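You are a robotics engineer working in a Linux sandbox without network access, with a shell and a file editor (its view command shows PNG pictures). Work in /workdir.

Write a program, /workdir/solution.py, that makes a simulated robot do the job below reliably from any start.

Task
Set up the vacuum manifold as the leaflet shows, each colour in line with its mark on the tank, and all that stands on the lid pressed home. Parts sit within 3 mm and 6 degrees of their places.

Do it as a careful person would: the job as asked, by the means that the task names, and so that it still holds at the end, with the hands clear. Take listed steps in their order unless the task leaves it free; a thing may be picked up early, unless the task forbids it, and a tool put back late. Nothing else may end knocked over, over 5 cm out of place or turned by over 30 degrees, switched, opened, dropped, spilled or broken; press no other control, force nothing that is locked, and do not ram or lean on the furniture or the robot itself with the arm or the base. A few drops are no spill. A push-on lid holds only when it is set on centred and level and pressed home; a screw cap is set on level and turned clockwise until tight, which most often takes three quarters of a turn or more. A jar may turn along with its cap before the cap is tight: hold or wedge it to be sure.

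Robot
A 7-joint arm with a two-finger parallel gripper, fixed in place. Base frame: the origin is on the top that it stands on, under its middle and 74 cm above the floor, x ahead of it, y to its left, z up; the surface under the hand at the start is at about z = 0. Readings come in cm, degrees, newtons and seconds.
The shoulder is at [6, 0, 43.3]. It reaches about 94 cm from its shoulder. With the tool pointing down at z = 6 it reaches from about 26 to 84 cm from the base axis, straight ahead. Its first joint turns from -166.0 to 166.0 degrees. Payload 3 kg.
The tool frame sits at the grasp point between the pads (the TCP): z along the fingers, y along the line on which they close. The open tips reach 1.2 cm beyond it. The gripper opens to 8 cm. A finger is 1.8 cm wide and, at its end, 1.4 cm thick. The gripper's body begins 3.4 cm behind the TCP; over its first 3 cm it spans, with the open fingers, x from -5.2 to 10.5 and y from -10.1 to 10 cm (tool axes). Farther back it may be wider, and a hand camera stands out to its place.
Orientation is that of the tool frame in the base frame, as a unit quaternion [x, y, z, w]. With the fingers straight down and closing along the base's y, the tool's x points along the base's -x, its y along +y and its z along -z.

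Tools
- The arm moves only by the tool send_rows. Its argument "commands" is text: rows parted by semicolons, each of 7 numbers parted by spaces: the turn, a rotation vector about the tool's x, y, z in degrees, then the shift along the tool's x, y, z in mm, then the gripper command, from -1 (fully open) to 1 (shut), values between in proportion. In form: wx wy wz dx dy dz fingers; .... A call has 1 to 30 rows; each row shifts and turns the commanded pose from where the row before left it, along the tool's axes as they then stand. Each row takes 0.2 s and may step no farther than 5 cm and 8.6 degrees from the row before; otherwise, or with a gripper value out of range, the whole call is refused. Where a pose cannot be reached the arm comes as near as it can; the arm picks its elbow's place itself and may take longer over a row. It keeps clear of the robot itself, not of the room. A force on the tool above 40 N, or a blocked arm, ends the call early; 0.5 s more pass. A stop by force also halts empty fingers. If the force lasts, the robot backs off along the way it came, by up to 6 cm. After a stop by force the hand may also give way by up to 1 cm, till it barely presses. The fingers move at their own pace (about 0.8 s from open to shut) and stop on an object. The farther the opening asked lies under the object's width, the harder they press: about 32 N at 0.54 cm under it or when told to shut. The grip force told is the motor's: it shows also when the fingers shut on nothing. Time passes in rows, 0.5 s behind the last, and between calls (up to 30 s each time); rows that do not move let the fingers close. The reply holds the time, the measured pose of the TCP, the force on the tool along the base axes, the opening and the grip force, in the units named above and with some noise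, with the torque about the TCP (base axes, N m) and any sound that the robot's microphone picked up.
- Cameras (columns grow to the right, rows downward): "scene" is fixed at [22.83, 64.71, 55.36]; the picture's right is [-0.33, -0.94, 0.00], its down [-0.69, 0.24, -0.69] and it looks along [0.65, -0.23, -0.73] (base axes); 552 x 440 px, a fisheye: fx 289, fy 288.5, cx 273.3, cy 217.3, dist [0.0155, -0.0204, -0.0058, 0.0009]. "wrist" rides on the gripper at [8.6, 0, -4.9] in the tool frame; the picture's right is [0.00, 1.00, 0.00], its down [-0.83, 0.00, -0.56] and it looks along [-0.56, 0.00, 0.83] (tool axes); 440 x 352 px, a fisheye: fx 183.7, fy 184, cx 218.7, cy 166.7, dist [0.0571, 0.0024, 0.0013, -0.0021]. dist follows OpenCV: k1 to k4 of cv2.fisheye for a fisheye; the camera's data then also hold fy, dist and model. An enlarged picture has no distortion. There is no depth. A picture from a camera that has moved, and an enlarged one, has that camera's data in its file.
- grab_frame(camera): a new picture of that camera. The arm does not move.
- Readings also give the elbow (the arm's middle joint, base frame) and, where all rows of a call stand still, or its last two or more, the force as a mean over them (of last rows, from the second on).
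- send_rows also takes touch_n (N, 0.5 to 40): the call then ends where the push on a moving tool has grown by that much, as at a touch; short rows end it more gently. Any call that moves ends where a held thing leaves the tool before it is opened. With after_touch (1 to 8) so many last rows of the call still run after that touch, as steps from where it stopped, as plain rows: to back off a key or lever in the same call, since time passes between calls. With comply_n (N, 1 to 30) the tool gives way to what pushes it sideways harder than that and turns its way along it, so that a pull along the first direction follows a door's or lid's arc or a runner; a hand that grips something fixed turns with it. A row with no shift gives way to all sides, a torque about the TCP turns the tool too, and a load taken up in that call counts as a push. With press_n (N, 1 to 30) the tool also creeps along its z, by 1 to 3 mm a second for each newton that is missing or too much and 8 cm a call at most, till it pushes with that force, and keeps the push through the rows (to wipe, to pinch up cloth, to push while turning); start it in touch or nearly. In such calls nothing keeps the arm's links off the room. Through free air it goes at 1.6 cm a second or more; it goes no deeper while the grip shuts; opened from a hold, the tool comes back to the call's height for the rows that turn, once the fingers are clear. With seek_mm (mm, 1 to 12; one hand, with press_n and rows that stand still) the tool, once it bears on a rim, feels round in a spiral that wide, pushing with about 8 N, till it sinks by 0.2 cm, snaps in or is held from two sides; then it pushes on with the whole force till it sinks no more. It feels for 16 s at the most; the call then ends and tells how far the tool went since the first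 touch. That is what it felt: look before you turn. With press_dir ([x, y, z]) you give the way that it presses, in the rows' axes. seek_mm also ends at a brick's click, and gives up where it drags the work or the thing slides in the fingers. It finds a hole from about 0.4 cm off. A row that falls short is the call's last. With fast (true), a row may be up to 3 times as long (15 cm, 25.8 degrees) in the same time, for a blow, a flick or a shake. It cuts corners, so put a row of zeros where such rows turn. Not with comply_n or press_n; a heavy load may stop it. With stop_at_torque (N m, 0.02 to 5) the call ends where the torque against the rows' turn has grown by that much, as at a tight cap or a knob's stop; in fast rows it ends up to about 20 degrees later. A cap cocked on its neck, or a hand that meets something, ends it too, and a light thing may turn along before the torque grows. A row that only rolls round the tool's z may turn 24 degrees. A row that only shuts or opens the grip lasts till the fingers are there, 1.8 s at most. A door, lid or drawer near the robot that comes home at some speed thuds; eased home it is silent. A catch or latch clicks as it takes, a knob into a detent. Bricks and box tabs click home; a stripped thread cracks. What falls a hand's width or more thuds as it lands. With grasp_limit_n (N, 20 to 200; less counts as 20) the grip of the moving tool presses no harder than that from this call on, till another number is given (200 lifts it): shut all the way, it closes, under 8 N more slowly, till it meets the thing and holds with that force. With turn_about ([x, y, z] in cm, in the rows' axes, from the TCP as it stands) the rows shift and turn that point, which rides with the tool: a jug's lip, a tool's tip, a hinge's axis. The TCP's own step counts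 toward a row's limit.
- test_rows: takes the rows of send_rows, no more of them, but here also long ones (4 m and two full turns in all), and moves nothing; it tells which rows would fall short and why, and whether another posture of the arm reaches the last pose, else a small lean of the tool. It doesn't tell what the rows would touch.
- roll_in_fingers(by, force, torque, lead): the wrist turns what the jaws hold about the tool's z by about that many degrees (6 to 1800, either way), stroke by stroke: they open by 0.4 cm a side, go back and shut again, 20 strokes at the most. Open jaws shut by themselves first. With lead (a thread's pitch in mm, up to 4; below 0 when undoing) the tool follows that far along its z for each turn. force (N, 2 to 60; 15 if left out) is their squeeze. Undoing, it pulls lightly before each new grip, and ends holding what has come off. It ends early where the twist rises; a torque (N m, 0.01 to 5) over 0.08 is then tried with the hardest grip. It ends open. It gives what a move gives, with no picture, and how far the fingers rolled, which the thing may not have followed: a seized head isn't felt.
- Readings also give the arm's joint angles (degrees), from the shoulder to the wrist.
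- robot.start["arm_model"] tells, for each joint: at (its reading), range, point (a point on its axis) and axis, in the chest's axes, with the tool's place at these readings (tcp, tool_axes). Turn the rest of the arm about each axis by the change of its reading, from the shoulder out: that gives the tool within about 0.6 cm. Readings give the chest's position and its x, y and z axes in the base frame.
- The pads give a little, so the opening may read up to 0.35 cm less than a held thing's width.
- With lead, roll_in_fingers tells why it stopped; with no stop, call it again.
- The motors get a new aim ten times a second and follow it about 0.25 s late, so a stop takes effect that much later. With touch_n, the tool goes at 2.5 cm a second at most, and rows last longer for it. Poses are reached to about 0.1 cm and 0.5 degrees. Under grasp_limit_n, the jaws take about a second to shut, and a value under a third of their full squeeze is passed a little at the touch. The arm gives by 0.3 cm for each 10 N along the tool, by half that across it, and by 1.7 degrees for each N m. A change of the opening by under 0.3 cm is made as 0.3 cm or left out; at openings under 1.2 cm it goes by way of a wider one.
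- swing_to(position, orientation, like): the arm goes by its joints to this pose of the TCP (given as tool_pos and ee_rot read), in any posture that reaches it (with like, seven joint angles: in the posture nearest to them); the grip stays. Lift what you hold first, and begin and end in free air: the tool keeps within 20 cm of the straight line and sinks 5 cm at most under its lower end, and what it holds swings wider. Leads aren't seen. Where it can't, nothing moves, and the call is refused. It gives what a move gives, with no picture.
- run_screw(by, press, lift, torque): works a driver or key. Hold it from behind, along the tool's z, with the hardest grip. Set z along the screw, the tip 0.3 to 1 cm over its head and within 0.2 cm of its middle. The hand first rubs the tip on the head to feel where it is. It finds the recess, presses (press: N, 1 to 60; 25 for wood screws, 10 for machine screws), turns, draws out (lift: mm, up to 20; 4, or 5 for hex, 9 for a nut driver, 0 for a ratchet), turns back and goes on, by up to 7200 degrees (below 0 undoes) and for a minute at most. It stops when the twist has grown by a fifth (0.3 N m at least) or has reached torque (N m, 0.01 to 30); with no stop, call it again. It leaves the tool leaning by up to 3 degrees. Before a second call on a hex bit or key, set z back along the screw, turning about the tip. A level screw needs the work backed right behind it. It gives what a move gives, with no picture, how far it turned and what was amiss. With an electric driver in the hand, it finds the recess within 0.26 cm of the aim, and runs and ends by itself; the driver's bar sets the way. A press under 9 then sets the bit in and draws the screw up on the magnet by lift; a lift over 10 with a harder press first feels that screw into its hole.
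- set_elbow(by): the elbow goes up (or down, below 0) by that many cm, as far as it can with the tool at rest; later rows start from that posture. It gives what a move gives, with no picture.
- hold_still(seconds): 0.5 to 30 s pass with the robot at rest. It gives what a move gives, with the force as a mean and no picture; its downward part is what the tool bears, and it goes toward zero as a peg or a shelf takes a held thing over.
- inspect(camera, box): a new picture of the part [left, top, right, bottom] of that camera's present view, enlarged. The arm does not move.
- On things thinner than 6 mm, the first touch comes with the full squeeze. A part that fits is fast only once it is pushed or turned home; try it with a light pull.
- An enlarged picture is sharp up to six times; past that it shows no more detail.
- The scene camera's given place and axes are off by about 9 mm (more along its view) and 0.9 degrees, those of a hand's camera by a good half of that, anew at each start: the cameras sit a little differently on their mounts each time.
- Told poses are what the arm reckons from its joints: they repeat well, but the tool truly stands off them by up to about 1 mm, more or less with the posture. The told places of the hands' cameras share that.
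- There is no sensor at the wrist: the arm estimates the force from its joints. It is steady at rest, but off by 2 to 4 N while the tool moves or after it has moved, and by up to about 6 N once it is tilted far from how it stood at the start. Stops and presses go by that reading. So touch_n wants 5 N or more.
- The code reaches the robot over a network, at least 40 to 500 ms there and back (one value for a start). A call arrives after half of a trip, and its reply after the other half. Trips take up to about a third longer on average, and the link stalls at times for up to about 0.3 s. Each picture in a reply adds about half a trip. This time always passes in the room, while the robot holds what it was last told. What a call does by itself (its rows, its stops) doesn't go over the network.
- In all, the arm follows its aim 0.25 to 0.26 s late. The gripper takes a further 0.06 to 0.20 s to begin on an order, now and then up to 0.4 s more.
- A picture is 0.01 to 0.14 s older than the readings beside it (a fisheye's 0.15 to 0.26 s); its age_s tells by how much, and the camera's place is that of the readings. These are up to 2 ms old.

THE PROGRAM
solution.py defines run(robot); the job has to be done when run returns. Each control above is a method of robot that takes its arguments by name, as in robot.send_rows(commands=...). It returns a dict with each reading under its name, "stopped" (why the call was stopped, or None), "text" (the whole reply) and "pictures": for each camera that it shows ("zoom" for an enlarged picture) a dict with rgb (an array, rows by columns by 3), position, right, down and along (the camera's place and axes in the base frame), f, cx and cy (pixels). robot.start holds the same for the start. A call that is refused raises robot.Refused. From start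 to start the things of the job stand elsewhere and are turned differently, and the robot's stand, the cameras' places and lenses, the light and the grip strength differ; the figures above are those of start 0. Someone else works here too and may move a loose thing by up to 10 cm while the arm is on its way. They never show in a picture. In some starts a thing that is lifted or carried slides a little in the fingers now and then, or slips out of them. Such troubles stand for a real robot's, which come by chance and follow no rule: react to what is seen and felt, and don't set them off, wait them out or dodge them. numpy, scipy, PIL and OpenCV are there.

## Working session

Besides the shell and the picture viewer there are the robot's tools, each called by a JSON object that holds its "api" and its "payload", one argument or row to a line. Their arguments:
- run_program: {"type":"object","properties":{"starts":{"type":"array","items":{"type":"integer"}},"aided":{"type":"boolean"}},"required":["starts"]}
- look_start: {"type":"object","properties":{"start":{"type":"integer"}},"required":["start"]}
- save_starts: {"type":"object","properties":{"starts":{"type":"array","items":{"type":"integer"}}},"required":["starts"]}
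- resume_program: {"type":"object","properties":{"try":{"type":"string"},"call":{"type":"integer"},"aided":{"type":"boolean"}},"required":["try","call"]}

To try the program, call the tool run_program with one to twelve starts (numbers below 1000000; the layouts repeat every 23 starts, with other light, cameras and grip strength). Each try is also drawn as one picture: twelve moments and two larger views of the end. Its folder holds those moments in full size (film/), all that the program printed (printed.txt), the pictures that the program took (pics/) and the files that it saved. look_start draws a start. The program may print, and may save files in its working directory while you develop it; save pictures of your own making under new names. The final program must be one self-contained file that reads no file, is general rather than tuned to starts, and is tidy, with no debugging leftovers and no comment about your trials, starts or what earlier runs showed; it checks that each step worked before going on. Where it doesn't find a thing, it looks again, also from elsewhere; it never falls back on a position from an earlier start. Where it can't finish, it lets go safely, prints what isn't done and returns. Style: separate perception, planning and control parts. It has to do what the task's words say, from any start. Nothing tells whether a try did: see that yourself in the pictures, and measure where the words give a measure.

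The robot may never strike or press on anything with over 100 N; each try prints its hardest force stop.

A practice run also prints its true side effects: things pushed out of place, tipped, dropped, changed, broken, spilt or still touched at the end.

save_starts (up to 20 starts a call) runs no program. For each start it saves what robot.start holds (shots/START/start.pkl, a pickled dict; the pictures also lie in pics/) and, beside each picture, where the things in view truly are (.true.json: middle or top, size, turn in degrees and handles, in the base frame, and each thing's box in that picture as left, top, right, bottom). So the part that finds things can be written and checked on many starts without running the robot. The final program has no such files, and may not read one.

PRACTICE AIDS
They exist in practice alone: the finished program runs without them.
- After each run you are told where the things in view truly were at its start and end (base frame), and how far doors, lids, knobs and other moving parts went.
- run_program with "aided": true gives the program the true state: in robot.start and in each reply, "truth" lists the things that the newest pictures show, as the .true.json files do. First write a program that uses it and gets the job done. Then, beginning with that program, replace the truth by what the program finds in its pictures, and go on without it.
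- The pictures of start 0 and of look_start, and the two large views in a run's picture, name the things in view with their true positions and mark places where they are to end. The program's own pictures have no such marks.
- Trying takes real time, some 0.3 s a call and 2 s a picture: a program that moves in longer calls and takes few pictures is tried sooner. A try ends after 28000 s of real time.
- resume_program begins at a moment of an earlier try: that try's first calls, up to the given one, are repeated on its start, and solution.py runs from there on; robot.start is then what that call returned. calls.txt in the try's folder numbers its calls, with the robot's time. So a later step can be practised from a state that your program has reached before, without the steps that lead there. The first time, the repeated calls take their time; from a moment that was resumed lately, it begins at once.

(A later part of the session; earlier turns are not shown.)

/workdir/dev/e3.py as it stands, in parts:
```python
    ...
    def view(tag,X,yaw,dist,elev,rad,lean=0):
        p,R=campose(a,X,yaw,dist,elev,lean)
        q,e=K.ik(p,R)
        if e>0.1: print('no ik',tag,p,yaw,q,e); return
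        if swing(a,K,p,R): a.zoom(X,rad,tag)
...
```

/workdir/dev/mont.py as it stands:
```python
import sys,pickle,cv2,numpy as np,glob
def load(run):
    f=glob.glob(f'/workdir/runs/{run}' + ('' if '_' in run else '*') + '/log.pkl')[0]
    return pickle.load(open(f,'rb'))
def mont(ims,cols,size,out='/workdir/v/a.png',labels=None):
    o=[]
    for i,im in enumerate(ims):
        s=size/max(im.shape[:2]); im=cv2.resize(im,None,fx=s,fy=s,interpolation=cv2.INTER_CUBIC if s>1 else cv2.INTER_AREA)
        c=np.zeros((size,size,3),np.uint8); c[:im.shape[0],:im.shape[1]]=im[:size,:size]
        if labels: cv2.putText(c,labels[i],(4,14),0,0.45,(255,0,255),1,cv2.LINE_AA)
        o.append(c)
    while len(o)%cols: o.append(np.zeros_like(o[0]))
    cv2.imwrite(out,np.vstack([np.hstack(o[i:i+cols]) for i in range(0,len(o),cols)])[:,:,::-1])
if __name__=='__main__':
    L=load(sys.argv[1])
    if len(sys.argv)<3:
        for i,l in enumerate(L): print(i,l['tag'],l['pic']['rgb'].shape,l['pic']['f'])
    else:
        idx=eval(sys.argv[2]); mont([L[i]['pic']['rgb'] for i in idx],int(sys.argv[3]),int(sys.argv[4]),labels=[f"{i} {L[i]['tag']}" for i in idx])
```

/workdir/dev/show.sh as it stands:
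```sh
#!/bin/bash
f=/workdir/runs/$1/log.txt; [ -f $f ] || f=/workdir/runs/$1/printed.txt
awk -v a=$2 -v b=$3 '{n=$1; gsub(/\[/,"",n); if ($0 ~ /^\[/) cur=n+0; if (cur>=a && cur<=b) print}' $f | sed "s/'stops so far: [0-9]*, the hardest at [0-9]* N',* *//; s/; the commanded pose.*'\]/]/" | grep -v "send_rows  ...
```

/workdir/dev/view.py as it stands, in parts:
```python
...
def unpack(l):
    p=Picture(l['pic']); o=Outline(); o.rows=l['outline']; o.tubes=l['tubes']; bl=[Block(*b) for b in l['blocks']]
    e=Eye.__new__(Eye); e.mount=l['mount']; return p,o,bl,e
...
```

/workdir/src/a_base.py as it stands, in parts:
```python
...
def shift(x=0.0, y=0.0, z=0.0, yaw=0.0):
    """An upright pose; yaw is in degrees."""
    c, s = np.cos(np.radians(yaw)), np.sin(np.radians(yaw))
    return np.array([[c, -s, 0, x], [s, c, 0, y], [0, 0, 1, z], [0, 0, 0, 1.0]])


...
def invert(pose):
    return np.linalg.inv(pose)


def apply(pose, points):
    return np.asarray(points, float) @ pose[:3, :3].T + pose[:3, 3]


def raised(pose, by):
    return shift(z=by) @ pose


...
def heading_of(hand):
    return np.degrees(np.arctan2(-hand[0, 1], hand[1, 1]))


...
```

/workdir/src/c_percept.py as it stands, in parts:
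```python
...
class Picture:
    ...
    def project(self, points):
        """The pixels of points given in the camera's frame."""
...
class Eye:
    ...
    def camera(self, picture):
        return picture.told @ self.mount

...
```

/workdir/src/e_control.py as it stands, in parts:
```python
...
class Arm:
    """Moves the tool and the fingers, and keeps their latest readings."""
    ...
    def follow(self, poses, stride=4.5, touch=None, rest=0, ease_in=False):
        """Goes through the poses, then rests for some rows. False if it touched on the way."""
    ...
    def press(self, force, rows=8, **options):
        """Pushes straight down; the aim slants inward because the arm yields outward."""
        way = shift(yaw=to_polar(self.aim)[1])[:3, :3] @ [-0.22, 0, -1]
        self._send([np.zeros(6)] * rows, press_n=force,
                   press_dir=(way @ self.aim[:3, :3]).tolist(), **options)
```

```bash
cd /workdir; n=$(grep "GRASP red cart" runs/010_start9/printed.txt | tail -1 | sed 's/^\[\([0-9]*\).*/\1/'); dev/show.sh 010_start9 $n $((n+42)) 220; grep -h "TRUE!" runs/010_start*/printed.txt | wc -l
```

```text
[275 459]    fit locate lid sup 0.77 n 238 [-0.05 -0.    0.04 -0.   -0.   -0.04]
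[275 459]    fit offset blue tap sup 0.80 n 50 [-0.01  0.   -0.01 -0.08  0.02  0.  ]
[275 459]    offset [-0.01  0.   -0.01 -0.08  0.02  0.  ]
[275 459]    TRUE seated blue tap [-0.01  0.05  0.14] yaw -0.6 tilt 0/0.1
[275 459] GRASP red cartridge [25.98 22.59  6.54 41.84 -8.  ] ways 13 13
[277 462]       ~ elbow ['out of reach, approached as far as the arm can: row 1', ] [21.7, -8.7, -33.5, 154.9, -8.6, 32.5, -10.8]
[279 468]    fit locate cartridge tray sup 0.85 n 188 [ 0.05 -0.    0.09 -0.   -0.   -0.06]
[281 473]    gripped d [ 0.03  0.   -0.03] F [-0.9  0.2 -0.8] op 1.55
[284 479]       ~ elbow ['out of reach, approached as far as the arm can: row 1', ] [36.8, -6.5, -15.8, 151.9, 5.5, 40.3, 36.0]
[286 482]    fit locate lid sup 0.70 n 222 [-0.04  0.01  0.01 -0.   -0.   -0.05]
[288 484]    fit locate lid sup 0.76 n 187 [ 0.02  0.    0.07  0.    0.   -0.07]
[289 484]    fit locate_held red cartridge sup 0.51 n 50 [ 0.04 -0.01  0.04 -0.11  1.59 -0.16]
[289 484]    slide 0.17
[289 484]    TRUE held red cartridge [-0.02  0.08  0.06] yaw 0.0 tilt 0/0.3
[290 486]    aligned d [0.02 0.02 0.  ] F [-1.2  0.1 -0.1] op 1.55
[291 488]       ~ send_rows ['stopped in row 6: TOUCH'] [59.52, -5.62, 18.99] [18.2, 26.3, -23.4, 123.3, 12.5, 41.0, -20.4]
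[291 488]    inserted d [0.05 0.07 0.55] F [-2.2 -0.4  1.1] op 1.55
[292 490]       ~ send_rows ['heard: snap', ] [59.44, -5.67, 18.36] [17.6, 26.8, -22.8, 123.9, 13.4, 39.2, -21.0]
[292 490]    pressed 20 d [-0.03  0.02 -0.08] F [-0.1  0.8 19.7] op 1.55
[293 491]    eased d [-0.02  0.03 -0.06] F [1.6 0.3 0.5] op 1.55
[296 495]    fit locate lid sup 0.79 n 201 [-0.06 -0.02 -0.03  0.    0.   -0.11]
[296 495]    fit offset red cartridge sup 0.89 n 74 [ 0.07  0.   -0.07  0.07 -0.81 -0.  ]
[296 495]    offset [ 0.06  0.   -0.07  0.07 -0.81 -0.  ]
[296 495]    TRUE seated red cartridge [-0.05  0.01  0.06] yaw 0.3 tilt 0/0.5
[296 495] GRASP yellow cartridge [34.05 11.35  6.59 30.66 -0.  ] ways 11 11
[298 498]       ~ elbow ['out of reach, approached as far as the arm can: row 1', ] [19.8, 16.4, -25.9, 123.3, 6.6, 50.2, -16.8]
[300 502]    fit locate cartridge tray sup 0.81 n 255 [-0.02  0.01  0.05 -0.   -0.    0.  ]
[302 508]    gripped d [0.03 0.02 0.03] F [-0.7  0.7 -0.4] op 1.55
[305 512]       ~ elbow ['out of reach, approached as far as the arm can: row 1', ] [33.1, -8.5, -22.9, 155.5, -5.6, 32.8, 34.8]
[307 515]    fit locate lid sup 0.74 n 225 [0.13 0.01 0.25 0.   0.   0.21]
[309 517]    fit locate lid sup 0.28 n 118 [ 0.05  0.02  0.25  0.   -0.   -0.05]
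the lid is not where it was
[311 519]       ~ elbow ['out of reach, approached as far as the arm can: row 1', ] [27.0, 8.8, -33.5, 136.0, 7.8, 36.7, -19.2]
[314 522]    fit candidates lid sup 0.61 n 163 [-0.11 -0.06  0.12 -0.    0.   -0.13]
[315 524]       ~ elbow ['out of reach, approached as far as the arm can: row 1', ] [26.9, 0.7, -35.0, 119.8, 0.5, 79.4, -0.5]
[317 526]    fit locate lid sup 0.80 n 252 [-0.01  0.08 -0.07 -0.    0.   -0.03]
50
```

```bash
cd /workdir; cat runs/0*/printed.txt | grep -o "heard[^']*" | sort | uniq -c; echo; grep -H "TRUE!" runs/010_start*/printed.txt | grep -v "stopper \[ *-\?\(19\|20\)\." | sed 's/runs.010_//; s/printed.txt//' | cut -c1-120 | head -50; cat dev/view.py
```

```text
      4 heard: pop
      1 heard: pop, snap
    128 heard: snap

start0/:[203 324]    TRUE! seated red tap [-0.12  0.06  0.23] yaw -0.4 tilt 0/2.2
start1/:[200 344]    TRUE! seated red tap [-0.17 -0.1   0.29] yaw -0.3 tilt 0/0.0
start10/:[199 386]    TRUE! held red tap [ 0.05 -0.08 -0.05] yaw 11.4 tilt 1/0.4
start10/:[206 398]    TRUE! seated red tap [ 0.05 -0.1   0.  ] yaw 11.8 tilt 0/0.8
start11/:[215 376]    TRUE! seated red tap [ 0.03 -0.09  0.03] yaw 6.9 tilt 0/0.0
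start11/:[320 546]    TRUE! seated yellow cartridge [0.49 0.08 0.13] yaw -0.8 tilt 1/0.0
start12/:[88 170]    TRUE! seated green vial [0.21 0.12 0.04] yaw 0.5 tilt 0/0.0
start12/:[204 407]    TRUE! seated red tap [-0.05  0.01  0.26] yaw 1.2 tilt 0/0.0
start2/:[205 362]    TRUE! seated red tap [-0.12  0.05  0.26] yaw 0.4 tilt 0/0.0
start3/:[209 345]    TRUE! seated red tap [-0.12 -0.06  0.32] yaw 0.1 tilt 0/6.4
start3/:[290 473]    TRUE! seated red cartridge [-0.06 -0.05  0.21] yaw -1.2 tilt 1/5.3
start4/:[207 356]    TRUE! seated red tap [0.06 0.04 0.01] yaw 0.6 tilt 0/7.4
start4/:[294 507]    TRUE! seated red cartridge [ 0.09 -0.01 -0.  ] yaw 2.2 tilt 1/6.1
start4/:[314 544]    TRUE! seated yellow cartridge [ 0.14 -0.01 -0.46] yaw -2.0 tilt 1/16.0
start5/:[40 58]    TRUE! held carrier [ 0.06 -0.08  0.38] yaw -0.5 tilt 0/0.1
start5/:[187 320]    TRUE! seated stopper [ 0.11  0.03 -0.3 ] yaw 1.0 tilt 2/0.0
start6/:[36 52]    TRUE! held carrier [ 0.05 -0.01  0.35] yaw -0.0 tilt 0/0.2
start6/:[123 206]    TRUE! held lid [-0.06  0.01  0.24] yaw -0.8 tilt 1/0.2
start6/:[209 351]    TRUE! held red tap [0.04 0.01 0.13] yaw 19.2 tilt 2/0.4
start6/:[216 361]    TRUE! seated red tap [ 0.06 -0.07  0.04] yaw 19.5 tilt 0/7.8
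start6/:[298 492]    TRUE! held red cartridge [0.03 0.   0.36] yaw 0.5 tilt 1/0.2
start6/:[305 505]    TRUE! seated red cartridge [-0.02  0.01  0.02] yaw -0.4 tilt 1/6.3
start6/:[326 538]    TRUE! seated yellow cartridge [ 0.1   0.05 -0.52] yaw 0.2 tilt 1/16.8
start7/:[209 332]    TRUE! seated red tap [ 0.18  0.04 -0.11] yaw -0.3 tilt 0/2.0
start7/:[322 519]    TRUE! seated yellow cartridge [-0.62  0.04  0.09] yaw 8.4 tilt 4/4.4
start9/:[201 343]    TRUE! held red tap [ 0.04 -0.    0.04] yaw 24.2 tilt 1/0.1
start9/:[208 353]    TRUE! seated red tap [0.02 0.05 0.22] yaw 24.5 tilt 0/0.6
import sys,pickle,glob; sys.path.insert(0,'/workdir/dev')
exec(''.join(open(f'/workdir/src/{n}.py').read() for n in ('a_base','b_models','c_percept','d_plan')))
from mont import mont,load
np.set_printoptions(precision=2,suppress=True,linewidth=200)
def unpack(l):
    p=Picture(l['pic']); o=Outline(); o.rows=l['outline']; o.tubes=l['tubes']; bl=[Block(*b) for b in l['blocks']]
    e=Eye.__new__(Eye); e.mount=l['mount']; return p,o,bl,e
def draw(p,o,bl,e,pose,pose0=None,scale=2,gain=1.0):
    im=cv2.resize(np.clip(p.data['rgb']*gain,0,255).astype(np.uint8),None,fx=scale,fy=scale,interpolation=cv2.INTER_CUBIC)
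    ic=invert(e.camera(p))@pose; ed=find_edges(p,o,[b.placed(invert(pose if pose0 is None else pose0)) for b in bl],ic,3.0)
    if len(ed.points):
        u=p.project(apply(ic,ed.points)); miss=((u-ed.pixels)*ed.normals).sum(1)
        for q,m,f in zip(u,miss,ed.found):
            c=(0,255,255) if f and abs(m)<0.9+p.data['f']/700 else (255,0,255)
            cv2.circle(im,(int(((q[0]+.5)*scale-.5)*16),int(((q[1]+.5)*scale-.5)*16)),24,c,-1,cv2.LINE_AA,4)
    return im
if __name__=='__main__':
    L=load(sys.argv[1])
    if len(sys.argv)<3:
        for i,l in enumerate(L): print(i,l['tag'],'%.2f'%l['sup'],end=' | ')
    else:
        idx=eval(sys.argv[2]) if sys.argv[2][0] in '[r' else [i for i,l in enumerate(L) if sys.argv[2][1:] in l['tag']]
        ims=[draw(*unpack(L[i]),L[i]['pose'],L[i]['pose0']) for i in idx]
        mont(ims,int(sys.argv[3]),int(sys.argv[4]),labels=['%d %s %.2f'%(i,L[i]['tag'],L[i]['sup']) for i in idx])
```

```bash
cd /workdir; for f in $(grep -l "heard: pop" runs/0*/printed.txt); do echo "== $f"; grep -B6 -A5 "heard: pop" $f | grep -v "fit \|TRUE\|slide" | sed "s/'stops so far: [0-9]*, the hardest at [0-9]* N',* *//" | cut -c1-200; done; grep -h -A3 "inserted" runs/010_start*/printed.txt | head -0; grep -h "seek\|felt\|sank" runs/010_start*/printed.txt | cut -c1-330 | head -8
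```

```text
== runs/010_start11/printed.txt
[347 585]    aligned d [ 0.03 -0.06  0.03] F [ 0.7 -0.5 -0.3] op 1.57
[348 586]       ~ send_rows ['stopped in row 6: TOUCH'] [50.25, -7.08, 19.02] [23.1, 14.6, -29.8, 144.1, 14.7, 28.1, -17.4]
[348 586]    inserted d [ 0.03 -0.    0.59] F [ 0.3 -0.5  1.5] op 1.57
[349 588]       ~ send_rows ['heard: snap'] [50.17, -7.07, 18.37] [22.6, 15.5, -28.8, 144.5, 16.1, 26.3, -18.3]
[349 588]    pressed 20 d [-0.05  0.01 -0.06] F [ 0.5 -2.7 19.6] op 1.57
[350 590]       ~ send_rows ['heard: pop'] [50.08, -6.98, 18.4] [22.7, 15.3, -29.0, 144.4, 15.6, 26.9, -18.0]
[350 590]    eased d [-0.14  0.1  -0.03] F [ 0.8 -1.8  0.1] op 1.57
[351 591]       ~ send_rows ['heard: snap'] [50.08, -6.98, 18.4] [22.7, 15.4, -29.0, 144.4, 15.6, 27.0, -18.0]
[353 593]    offset [ 0.08 -0.01 -0.02  0.08 -1.59  0.  ]
== runs/010_start2/printed.txt
[315 540]    aligned d [-0.01 -0.06 -0.01] F [-1.6 -0.7  1.6] op 1.55
[316 542]       ~ send_rows ['stopped in row 6: TOUCH'] [55.5, -13.63, 18.95] [6.2, 21.6, -20.4, 131.3, 11.4, 33.4, -23.0]
[316 542]    inserted d [0.04 0.02 0.55] F [-0.3  0.5  1.9] op 1.55
[317 544]       ~ send_rows ['heard: snap'] [55.42, -13.6, 18.33] [6.0, 22.2, -19.9, 131.8, 12.0, 31.4, -23.3]
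[317 544]    pressed 20 d [-0.04  0.05 -0.07] F [-3.2 -2.3 20.7] op 1.55
[318 546]       ~ send_rows ['heard: pop'] [55.3, -13.58, 18.39] [5.9, 22.1, -19.8, 131.8, 11.9, 31.9, -23.4]
[318 546]    eased d [-0.16  0.07 -0.01] F [-0.6 -0.8  2. ] op 1.55
[319 547]       ~ send_rows ['heard: snap'] [55.3, -13.58, 18.38] [5.9, 22.1, -19.8, 131.8, 12.0, 32.0, -23.4]
[321 549]    offset [ 0.11  0.01 -0.03  0.17 -1.47 -0.  ]
== runs/010_start7/printed.txt
[314 503]    inserted d [0.07 0.04 1.12] F [1.6 1.4 3.1] op 1.48
[315 510]       ~ send_rows ['the tool went since the first touch: [0.27, -0.12, -0.82]', 'stopped in row 8: it sank and bears again, or is held from two sides; the commanded pose is now the measured 
[315 510]    sought d [ 0.36 -0.1   0.29] F [0.9 2.4 3.6] op 1.46
[316 511]    pressed 20 d [ 0.36 -0.11  0.28] F [-1.6  3.9 20.7] op 1.46
[317 513]    pressed 26 d [ 0.41 -0.13  0.25] F [-2.   3.9 26.9] op 1.46
[318 515]    pressed 30 d [ 0.46 -0.14  0.23] F [ 0.   3.  31.3] op 1.46
[319 516]       ~ send_rows ['heard: pop'] [56.84, -20.95, 18.34] 
[319 516]    eased d [ 0.38 -0.08  0.27] F [0.3 2.1 2.3] op 1.46
[320 518]       ~ send_rows ['heard: snap'] [56.82, -20.93, 18.35] 
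lost after release
== runs/010_start9/printed.txt
[342 566]       ~ send_rows [] [48.98, -6.88, 19.76] [36.2, 13.5, -42.0, 146.6, 17.2, 28.3, -27.6]
[342 566]    aligned d [-0.07 -0.   -0.05] F [-0.4 -0.5  1. ] op 1.55
[343 568]       ~ send_rows ['stopped in row 6: TOUCH'] [49.06, -6.89, 19.04] [34.9, 14.8, -40.3, 146.5, 19.4, 27.0, -29.2]
[343 568]    inserted d [ 0.01 -0.01  0.53] F [-0.9 -0.2  1.6] op 1.55
[344 570]       ~ send_rows ['heard: snap', ] [49.02, -6.88, 18.44] [33.9, 15.9, -38.9, 146.6, 21.2, 25.8, -30.3]
[344 570]    pressed 20 d [-0.03 -0.   -0.07] F [-1.5 -1.4 20. ] op 1.55
[345 571]       ~ send_rows ['heard: pop', ] [48.97, -6.89, 18.46] [33.9, 15.8, -38.9, 146.5, 20.9, 26.2, -30.2]
[345 571]    eased d [-0.08 -0.01 -0.05] F [-0.8  0.2  2.9] op 1.55
[346 572]       ~ send_rows ['heard: snap', ] [48.97, -6.89, 18.32] [33.7, 16.0, -38.7, 146.5, 21.1, 26.1, -30.4]
[347 574]       ~ send_rows [] [48.98, -6.77, 25.34] [40.0, 1.2, -48.6, 147.3, -0.3, 35.4, -15.1]
--
[363 600]       ~ send_rows [] [45.98, -7.35, 19.68] [49.4, 11.1, -54.7, 153.9, 25.4, 21.5, -35.0]
[363 600]    aligned d [-0.   -0.06  0.01] F [-1.   1.  -0.1] op 1.49
[364 601]       ~ send_rows ['stopped in row 5: TOUCH'] [46.05, -7.25, 19.08] [47.1, 12.5, -51.6, 153.4, 28.6, 21.2, -37.3]
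[364 601]    inserted d [0.07 0.04 0.71] F [-2.9  0.5  0.6] op 1.49
[365 605]       ~ send_rows ['the tool went since the first touch: [-0.11, 0.01, -0.51]', 'heard: pop, snap', 'stopped in row 8: it sank and bears again, or is held from two sides; the commanded pose 
[365 605]    sought d [-0.08  0.05  0.12] F [-2.3  0.7  6.1] op 1.49
[366 607]       ~ send_rows [] [45.91, -7.25, 18.5] [44.6, 13.3, -48.3, 153.8, 32.1, 19.0, -40.0]
[366 607]    eased d [-0.07  0.04  0.13] F [-2.   0.6  3.4] op 1.49
[367 609]       ~ send_rows [] [45.91, -7.25, 18.5] [44.6, 13.3, -48.4, 153.9, 32.0, 19.0, -39.9]
[368 611]       ~ send_rows [] [45.88, -7.27, 25.41] [52.1, -10.9, -66.0, 155.2, -19.8, 29.9, -2.8]
[306 496]       ~ send_rows ['the tool went since the first touch: [-0.11, 0.2, -0.6]', 'heard: snap', 'stopped in row 8: it sank and bears again, or is held from two sides; the commanded pose is now the measured one'] [57.26, -18.03, 18.36] 
[277 477]       ~ send_rows ['the tool went since the first touch: [-0.01, 0.05, -0.59]', 'heard: snap', 'stops so far: 1, the hardest at 40 N', 'stopped in row 8: it sank and bears again, or is held from two sides; the commanded pose is now the measured one'] [40.35, -46.19, 18.46] 
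[309 527]       ~ send_rows ['the tool went since the first touch: [-0.05, 0.03, -0.6]', 'heard: snap', 'stops so far: 1, the hardest at 40 N', 'stopped in row 8: it sank and bears again, or is held from two sides; the commanded pose is now the measured one'] [38.26, -43.93, 18.41] 
[349 594]       ~ send_rows ['the tool went since the first touch: [-0.01, 0.1, -0.59]', 'heard: snap', 'stops so far: 1, the hardest at 40 N', 'stopped in row 8: it sank and bears again, or is held from two sides; the commanded pose is now the measured one'] [31.12, -36.19, 18.45] 
[315 540]       ~ send_rows ['the tool went since the first touch: [-0.46, 0.12, -0.4]', 'stopped in row 8: it sank and bears again, or is held from two sides; the commanded pose is now the measured one'] [57.65, -7.27, 18.74] [9.8, 21.3, -16.5, 132.8, 11.6, 27.0, -13.4]
[370 623]       ~ send_rows ['the tool went since the first touch: [-0.1, 0.02, -0.61]', 'heard: snap', 'stopped in row 8: it sank and bears again, or is held from two sides; the commanded pose is now the measured one'] [47.03, -6.98, 18.4] [29.8, 11.9, -35.1, 152.4, 21.1, 18.9, -22.7]
[314 622]       ~ send_rows ['the tool went since the first touch: [-0.06, 0.12, -0.6]', 'heard: snap', 'stopped in row 8: it sank and bears again, or is held from two sides; the commanded pose is now the measured one'] [26.46, -53.16, 18.41] 
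[332 659]       ~ send_rows ['the tool went since the first touch: [-0.04, 0.08, -0.59]', 'heard: snap', 'stopped in row 8: it sank and bears again, or is held from two sides; the commanded pose is now the measured one'] [22.88, -46.82, 18.35] 
```

```bash
cd /workdir; dev/show.sh 010_start9 200 209 200; sed -n 200,210p runs/010_start9/calls.txt | cut -c1-150; cat dev/e5.py | head -40
```

```text
[200 343]    fit locate lid sup 0.72 n 106 [ 0.05  0.02 -0.02  0.   -0.    0.15]
[201 343]    fit locate_held red tap sup 0.53 n 39 [-0.01 -0.01 -0.05 -0.16 -0.51 -0.02]
[201 343]    slide 0.07
[201 343]    TRUE! held red tap [ 0.04 -0.    0.04] yaw 24.2 tilt 1/0.1
[202 345]    aligned d [-0.04 -0.01  0.04] F [-0.5 -0.6  0.3] op 1.18
[203 347]       ~ send_rows ['stopped in row 7: TOUCH'] [59.45, -5.61, 13.79] [12.3, 30.8, -16.2, 127.4, 20.4, 24.5, -26.8]
[203 347]    inserted d [ 0.04 -0.02  0.13] F [-0.3 -0.4 -0.1] op 1.18
[204 349]       ~ send_rows ['heard: snap', ] [59.47, -5.58, 13.64] [12.1, 30.9, -15.8, 127.6, 20.7, 23.6, -27.1]
[204 349]    pressed 20 d [ 0.06  0.01 -0.02] F [-2.7  1.2 21.1] op 1.18
[205 350]    eased d [ 0.05  0.01 -0.02] F [ 1.9 -0.1  1.7] op 1.18
[208 353]    fit locate lid sup 0.74 n 177 [-0.03  0.04  0.12 -0.    0.   -0.11]
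[208 353]    fit offset red tap sup 0.89 n 53 [ 0.01 -0.    0.08 -0.15  0.38  0.  ]
[208 353]    offset [ 0.01 -0.    0.08 -0.15  0.38  0.  ]
[208 353]    TRUE! seated red tap [0.02 0.05 0.22] yaw 24.5 tilt 0/0.6
[208 353] GRASP yellow tap [58.13 15.25  4.72 11.01  0.  ] ways 13 12
200 343.0 s inspect
201 343.3 s inspect
202 344.6 s send_rows
203 346.8 s send_rows
204 348.6 s send_rows
205 350.3 s send_rows
206 351.4 s send_rows
207 353.3 s send_rows
208 353.4 s inspect
209 356.8 s send_rows
210 357.8 s set_elbow

def run(robot):
    np.set_printoptions(precision=2, suppress=True, linewidth=200)
    arm = Arm(robot); arm.fingers = 1.0; eye = Eye(robot, arm) if "wrist" in robot.start.get("pictures", {}) else None
    def t(tag):
        r = robot.inspect(camera="wrist", box=[150, 200, 290, 340]); T = r["truth"]; T = T["things"] if isinstance(T, dict) else T
        x = [q for q in T if q["name"] == "red tap"]
        print(tag, x and (x[0]["centre"], x[0]["yaw"], x[0]["tilt"], "rel %.1f" % wrapped(x[0]["yaw"] - heading_of(arm.pose))), arm.pose[:3, 3], arm.opening, arm.joints)
    t("gripped"); arm.follow([arm.aim], rest=3); t("wait")
    for h in (0.3, 0.7, 2, 8, 11):
        arm.follow([raised(arm.aim, h)], stride=3.0); t("up %s" % h)
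    for by in (3, 10, 30, 30):
        r = robot.set_elbow(by=by); arm._note(r); print(r["elbow"], r["text"].split("\n")[:1]); t("elbow %s" % by)
    for i in range(3):
        arm.follow([shift(-4, -7) @ arm.aim]); t("move")
    for by in (1, 30, 30):
        r = robot.set_elbow(by=by); arm._note(r); print(r["elbow"]); t("elbow %s" % by)
    print(r["text"], list(r))
```

```bash
cd /workdir; cat > dev/e6.py <<'EOF'

def run(robot):
    np.set_printoptions(precision=2, suppress=True, linewidth=200)
    class S:
        start = robot.start
        def __getattr__(s, n):
            def c(**k):
                r = getattr(robot, n)(**k)
                ex = [l[:110] for l in r["text"].split("\n") if l.startswith(("heard", "stopped", "torque"))]
                if n == "send_rows": print("   ", ex, r["tool_pos"], r["wrist_force"])
                return r
            return c
    rb = S(); arm = Arm(rb); arm.fingers = 1.0
    def t(tag):
        r = robot.inspect(camera="wrist", box=[100, 100, 340, 320]); T = r["truth"]; T = T["things"] if isinstance(T, dict) else T
        print(tag, [(q["name"][:9], q["centre"], q["yaw"], q["tilt"]) for q in T if q["name"] in ("red tap", "manifold lid", "manifold tank")], "heading %.1f" % heading_of(arm.pose))
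    t("seated")
    for a in (-4, -8, -12):
        arm.follow([arm.aim @ shift(yaw=-a)], rest=3); t("twist %s" % a)
    arm.press(20, 6); arm.press(2, 5); t("pressed")
    for a in (60, -60):
        arm.follow([arm.aim @ shift(yaw=-a)], rest=3); t("twist %s" % a)
    arm.press(20, 6); arm.press(2, 5); t("pressed")
    for h in (0.2, 0.2, 0.2, 0.3, 0.3):
        arm.follow([raised(arm.aim, h)], stride=0.1, rest=3); t("pull %s" % h)
EOF
cat src/a_base.py src/b_models.py src/c_percept.py src/d_plan.py src/e_control.py dev/e6.py > solution.py
```

```text
(no output)
```

{"api": "resume_program", "payload": {
  "try": "010_start9",
  "call": 205,
  "aided": true
}}

```text
start 9: the program ran to its end; ended at 381 s after 27 calls; force stops 0; side effects: spe tap red is still touched; picture: runs/013_start9/film.png
truly, at the start (base frame, cm): manifold tank middle [51.8, -6.4, 4.3], turned -173.0 degrees; vial carrier middle [82.0, -6.2, 3.2], turned 159.0 degrees; manifold lid middle [22.7, -12.4, 1.9], turned 166.0 degrees; red vial middle [67.5, 10.2, 3.3], turned -176.0 degrees; yellow vial middle [77.4, 11.0, 3.3], turned -176.0 degrees; green vial middle [62.5, 9.9, 3.3], turned -176.0 degrees; blue vial middle [72.5, 10.6, 3.3], turned -176.0 degrees; red tap middle [72.0, 16.4, 2.9], turned -176.0 degrees; red cartridge middle [30.0, 10.0, 4.3], turned 161.0 degrees; yellow tap middle [62.1, 15.6, 2.9], turned -176.0 degrees; yellow cartridge middle [39.4, 6.7, 4.3], turned 161.0 degrees; green tap middle [77.0, 16.7, 2.9], turned -176.0 degrees; green cartridge middle [34.7, 8.4, 4.3], turned 161.0 degrees; blue tap middle [67.0, 16.0, 2.9], turned -176.0 degrees; blue cartridge middle [44.1, 5.1, 4.3], turned 161.0 degrees; black stopper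 middle [46.0, 10.2, 2.3], turned 161.0 degrees
truly, at the end (base frame, cm): manifold tank middle [51.8, -6.4, 4.3], turned -173.0 degrees; vial carrier middle [52.9, -6.4, 4.4], turned -174.0 degrees; manifold lid middle [52.9, -6.4, 10.5], turned -173.0 degrees; red tap middle [59.5, -5.3, 12.7], turned -176.0 degrees; red cartridge middle [30.0, 10.0, 4.3], turned 161.0 degrees; yellow tap middle [62.1, 15.6, 2.9], turned -176.0 degrees; yellow cartridge middle [39.4, 6.7, 4.3], turned 161.0 degrees; green tap middle [77.0, 16.7, 2.9], turned -176.0 degrees; green cartridge middle [34.7, 8.4, 4.3], turned 161.0 degrees; blue tap middle [67.0, 16.0, 2.9], turned -176.0 degrees; blue cartridge middle [44.1, 5.1, 4.3], turned 161.0 degrees; vacuum gauge middle [52.8, -6.4, 13.2], turned -173.0 degrees; vial holder middle [69.8, 13.2, 0.9], turned -176.0 degrees; cartridge holder middle [38.0, 10.1, 0.9], turned 161.0 degrees; leaflet middle [45.1, -35.1, 13.3], turned 179.0 degrees
torque: [0.06, 0.09, 0.09]'] [59.45, -5.54, 13.65] [2.7, -1.4, 1.8]
twist -12 [('manifold ', [51.8, -6.4, 4.3], -173.0, 0), ('manifold ', [52.7, -6.3, 9.9], -173.0, 0), ('red tap', [59.4, -5.3, 11.7], -174.0, 0)] heading -17.5
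    ['torque: [0.0, 0.19, 0.06]'] [59.45, -5.55, 13.64] [-2.2, -0.5, 20.4]
    ['torque: [0.0, 0.03, 0.05]'] [59.46, -5.54, 13.65] [0.9, -1.2, 0.0]
pressed [('manifold ', [51.8, -6.4, 4.3], -173.0, 0), ('manifold ', [52.7, -6.3, 9.9], -173.0, 0), ('red tap', [59.4, -5.3, 11.7], -173.0, 0)] heading -17.6
    ['torque: [-0.01, 0.12, 0.0]', 'heard: pop'] [59.49, -5.62, 13.68] [-0.7, 0.3, -1.8]
twist 60 [('manifold ', [51.8, -6.4, 4.3], -173.0, 0), ('manifold ', [52.8, -6.4, 9.9], -173.0, 0), ('red tap', [59.3, -5.4, 11.7], -120.0, 0)] heading 42.7
    ['torque: [0.03, 0.08, 0.08]'] [59.41, -5.55, 13.66] [0.2, 0.9, -0.5]
twist -60 [('manifold ', [51.8, -6.4, 4.3], -173.0, 0), ('manifold ', [52.7, -6.4, 9.9], -173.0, 0), ('red tap', [59.5, -5.3, 11.7], -176.0, 0)] heading -17.2
    ['torque: [0.08, 0.09, 0.05]', 'heard: snap'] [59.44, -5.56, 13.64] [-3.5, 1.8, 19.6]
    ['torque: [0.09, -0.04, 0.01]'] [59.42, -5.55, 13.66] [-1.0, 0.9, 2.0]
pressed [('manifold ', [51.8, -6.4, 4.3], -173.0, 0), ('manifold ', [52.7, -6.4, 9.9], -173.0, 0), ('red tap', [59.5, -5.3, 11.7], -176.0, 0)] heading -17.1
    ['torque: [0.08, -0.04, 0.01]'] [59.42, -5.55, 13.66] [-0.1, 0.7, -0.7]
pull 0.2 [('manifold ', [51.8, -6.4, 4.3], -173.0, 0), ('manifold ', [52.7, -6.4, 9.9], -173.0, 0), ('red tap', [59.5, -5.3, 11.7], -176.0, 0)] heading -17.1
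    ['torque: [0.11, -0.03, -0.05]'] [59.41, -5.55, 13.77] [0.2, 1.0, -4.2]
pull 0.2 [('manifold ', [51.8, -6.4, 4.3], -173.0, 0), ('manifold ', [52.8, -6.4, 10.0], -173.0, 0), ('red tap', [59.5, -5.3, 11.8], -176.0, 0)] heading -17.1
    ['torque: [0.01, 0.2, -0.08]'] [59.42, -5.58, 13.99] [0.6, 1.5, -4.3]
pull 0.2 [('manifold ', [51.8, -6.4, 4.3], -173.0, 0), ('manifold ', [52.8, -6.4, 10.1], -173.0, 1), ('red tap', [59.5, -5.3, 12.0], -176.0, 1)] heading -17.1
    ['torque: [0.11, 0.1, -0.14]'] [59.4, -5.58, 14.3] [-0.4, 1.4, -5.4]
pull 0.3 [('manifold ', [51.8, -6.4, 4.3], -173.0, 0), ('manifold ', [52.8, -6.4, 10.3], -173.0, 2), ('red tap', [59.5, -5.3, 12.4], -176.0, 2)] heading -17.1
    ['torque: [0.13, 0.2, -0.27]'] [59.41, -5.56, 14.6] [-0.3, 1.2, -5.1]
pull 0.3 [('manifold ', [51.8, -6.4, 4.3], -173.0, 0), ('manifold ', [52.9, -6.4, 10.5], -173.0, 3), ('red tap', [59.5, -5.3, 12.7], -176.0, 3)] heading -17.2
```

```bash
cd /workdir; for s in 1 9; do n=$(grep "GRASP lid" runs/010_start$s/printed.txt | head -1 | sed 's/^\[\([0-9]*\).*/\1/'); dev/show.sh 010_start$s $n $((n+$s+13)) 250; echo; done; sed -n 100,125p runs/010_start1/calls.txt | cut -c1-100 | tr '\n' ';'; ls runs/010_start1/film runs/010_start1/pics | head -30
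```

```text
[105 174]    fit locate carrier sup 0.57 n 172 [-0.   -0.02  0.06  0.    0.   -0.04]
[105 174]    fit offset blue vial sup 0.55 n 35 [ 0.05 -0.01 -0.11  0.21 -0.64 -0.  ]
[105 174]    offset [ 0.05 -0.01 -0.11  0.21 -0.64 -0.  ]
[105 174]    TRUE seated blue vial [ 0.   -0.02  0.06] yaw -0.7 tilt 0/0.0
[105 174] GRASP lid [ 24.23 -83.55   3.42 -42.71 -12.  ] ways 16 17
[107 178]       ~ elbow ['out of reach, approached as far as the arm can: row 1'] [-81.3, -1.5, 26.5, 147.7, 0.7, 33.5, -52.0]
[109 184]    fit locate lid sup 0.74 n 202 [ 0.    0.   -0.05 -0.   -0.   -0.04]
[111 189]    gripped d [-0.05  0.06 -0.01] F [ 1.9 -0.1  0.5] op 2.45
[112 190]       ~ send_rows ['stopped in row 2: the force on the tool passed its limit at 40 N (the readings are from after the stop)] [8.68, -24.04, 3.35] 
the arm was stopped: stopped in row 2: the force on the tool passed its limit at 40 N (the readings are from after the stop); the commanded pose is now the measured one
[114 194]       ~ elbow ['out of reach, approached as far as the arm can: row 1', ] [-97.8, -4.3, 16.3, 148.9, -7.4, 45.4, -27.2]
[116 199]    fit locate tank sup 0.58 n 324 [ 0.07 -0.06  0.05  0.   -0.    0.47]
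[118 202]    fit locate_held lid sup 0.60 n 102 [ 0.01 -0.    0.01 -0.08  0.36 -0.06]
[118 202]    slide 0.09
[118 202]    TRUE held lid [ 0.05 -0.03 -0.09] yaw -0.0 tilt 0/0.2
[118 202]    TRUE held-after lid [ 0.03 -0.02 -0.1 ] yaw -0.1 tilt 0/0.6
[119 203]    aligned d [-0.01 -0.    0.04] F [ 1.2  0.5 -2.9] op 2.45

[105 167]    fit locate carrier sup 0.63 n 200 [-0.01 -0.01  0.07 -0.    0.    0.09]
[105 167]    fit offset blue vial sup 0.40 n 25 [ 0.02  0.03 -0.01 -0.23 -0.15  0.  ]
[105 167]    offset [ 0.02  0.03 -0.01 -0.23 -0.15  0.  ]
[105 167]    TRUE seated blue vial [-0.02  0.06  0.07] yaw 0.1 tilt 0/0.0
[105 167] GRASP lid [  20.87  -36.51    3.42 -202.99   12.  ] ways 17 18
[109 182]    fit locate lid sup 0.78 n 184 [ 0.03  0.04 -0.06 -0.    0.    0.03]
[111 187]    gripped d [-0.05 -0.06  0.01] F [-1.8  1.3 -0.2] op 2.48
[114 193]       ~ elbow ['out of reach, approached as far as the arm can: row 1'] [-54.4, -3.6, 23.3, 147.8, -3.9, 46.9, -198.9]
[116 198]    fit locate tank sup 0.56 n 240 [-0.05  0.06  0.   -0.    0.    0.07]
[118 200]    fit locate_held lid sup 0.54 n 99 [-0.02 -0.   -0.01  0.01  0.12 -0.21]
[118 200]    slide 0.07
[118 200]    TRUE held lid [ 0.02  0.02 -0.13] yaw -0.1 tilt 0/0.0
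[118 200]    TRUE held-after lid [ 0.03  0.03 -0.12] yaw -0.3 tilt 0/0.1
[119 202]    aligned d [-0.01 -0.01 -0.03] F [-0.8  0.4 -3.4] op 2.48
[120 204]       ~ send_rows ['stopped in row 5: TOUCH'] [52.96, -6.51, 11.93] [-35.2, 31.5, 25.1, 130.7, -29.5, 35.6, -171.5]
[120 204]    inserted d [ 0.01 -0.05  0.51] F [-0.5  1.  -3.8] op 2.48
[121 205]       ~ send_rows ['stopped in row 3: the force on the tool passed its limit at 40 N (the readings are from after the stop)] [52.84, -6.38, 11.68] [-34.6, 31.5, 24.5, 131.1, -30.6, 34.7, -170.4]
[122 206]    eased d [-0.18  0.15 -0.01] F [ 0.   1.2 -2.7] op 2.48
[125 209]    fit locate tank sup 0.75 n 177 [ 0.13 -0.15 -0.05 -0.    0.   -0.04]
[125 209]    fit offset lid sup 0.76 n 181 [-0.01 -0.01  0.01 -0.25  0.17 -0.01]
[125 209]    offset [-0.01 -0.01  0.01 -0.25  0.17 -0.01]
[125 209]    TRUE seated lid [-0.02 -0.03 -0.04] yaw -0.1 tilt 0/0.0
[125 209] GRASP gauge [ 30.93  28.41   3.96 107.59  -0.  ] ways 13 12
[127 213]       ~ elbow ['out of reach, approached as far as the arm can: row 1', ] [-42.8, 8.6, 36.0, 134.0, -11.2, 50.6, -184.1]

100 166.5 s inspect;101 167.8 s send_rows;102 170.6 s send_rows;103 172.2 s send_rows;104 174.2 s send_rows;105 174.4 s inspect;106 177.3 s send_rows;107 178.3 s set_elbow;108 183.7 s send_rows;109 183.9 s inspect;110 187.6 s send_rows;111 188.7 s send_rows;112 189.7 s send_rows;113 193.1 s send_rows;114 194.1 s set_elbow;115 198.9 s send_rows;116 199.1 s inspect;117 201.6 s send_rows;118 201.8 s inspect;119 203.1 s send_rows;120 205.3 s send_rows;121 206.9 s send_rows;122 208.6 s send_rows;123 210.0 s send_rows;124 211.9 s send_rows;125 212.1 s inspect;runs/010_start1/film:
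00_0s.png
01_23s.png
02_62s.png
03_85s.png
04_111s.png
05_141s.png
06_199s.png
07_247s.png
08_306s.png
09_379s.png
10_530s.png
11_603s.png

runs/010_start1/pics:
000_scene.json
000_scene.png
000_wrist.json
000_wrist.png
003_wrist.json
003_wrist.png
004_zoom.json
004_zoom.png
007_zoom.json
007_zoom.png
010_zoom.json
010_zoom.png
013_zoom.json
013_zoom.png
015_wrist.json
```

```bash
cd /workdir; export OMP_NUM_THREADS=1 OPENBLAS_NUM_THREADS=1; cat > dev/v5.py <<'EOF'
import sys; sys.argv=sys.argv[:1]
exec(open('/workdir/dev/view.py').read().split("if __name__")[0])
ims=[];lab=[]
for s,name in ((0,'red tap'),(9,'red tap'),(3,'green tap'),(4,'yellow tap'),(12,'blue tap'),(7,'yellow tap'),(0,'gauge'),(3,'gauge'),(12,'gauge')):
    L=load('010_start%d'%s); l=[l for l in L if 'offset %s'%name in l['tag']][0]; p,o,bl,e=unpack(l)
    c=p.project(apply(invert(e.camera(p))@l['pose0'],[[0,0,2.]]))[0].astype(int)
    im=cv2.getRectSubPix(np.clip(p.data['rgb']*1.2,0,255).astype(np.uint8),(150,150),tuple(map(float,c)))
    ims.append(cv2.resize(im,None,fx=3,fy=3,interpolation=cv2.INTER_CUBIC)); lab.append('%d %s f%.0f'%(s,name,p.data['f']))
mont(ims,3,420,labels=lab)
EOF
python3 dev/v5.py
```

```text
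(no output)
```

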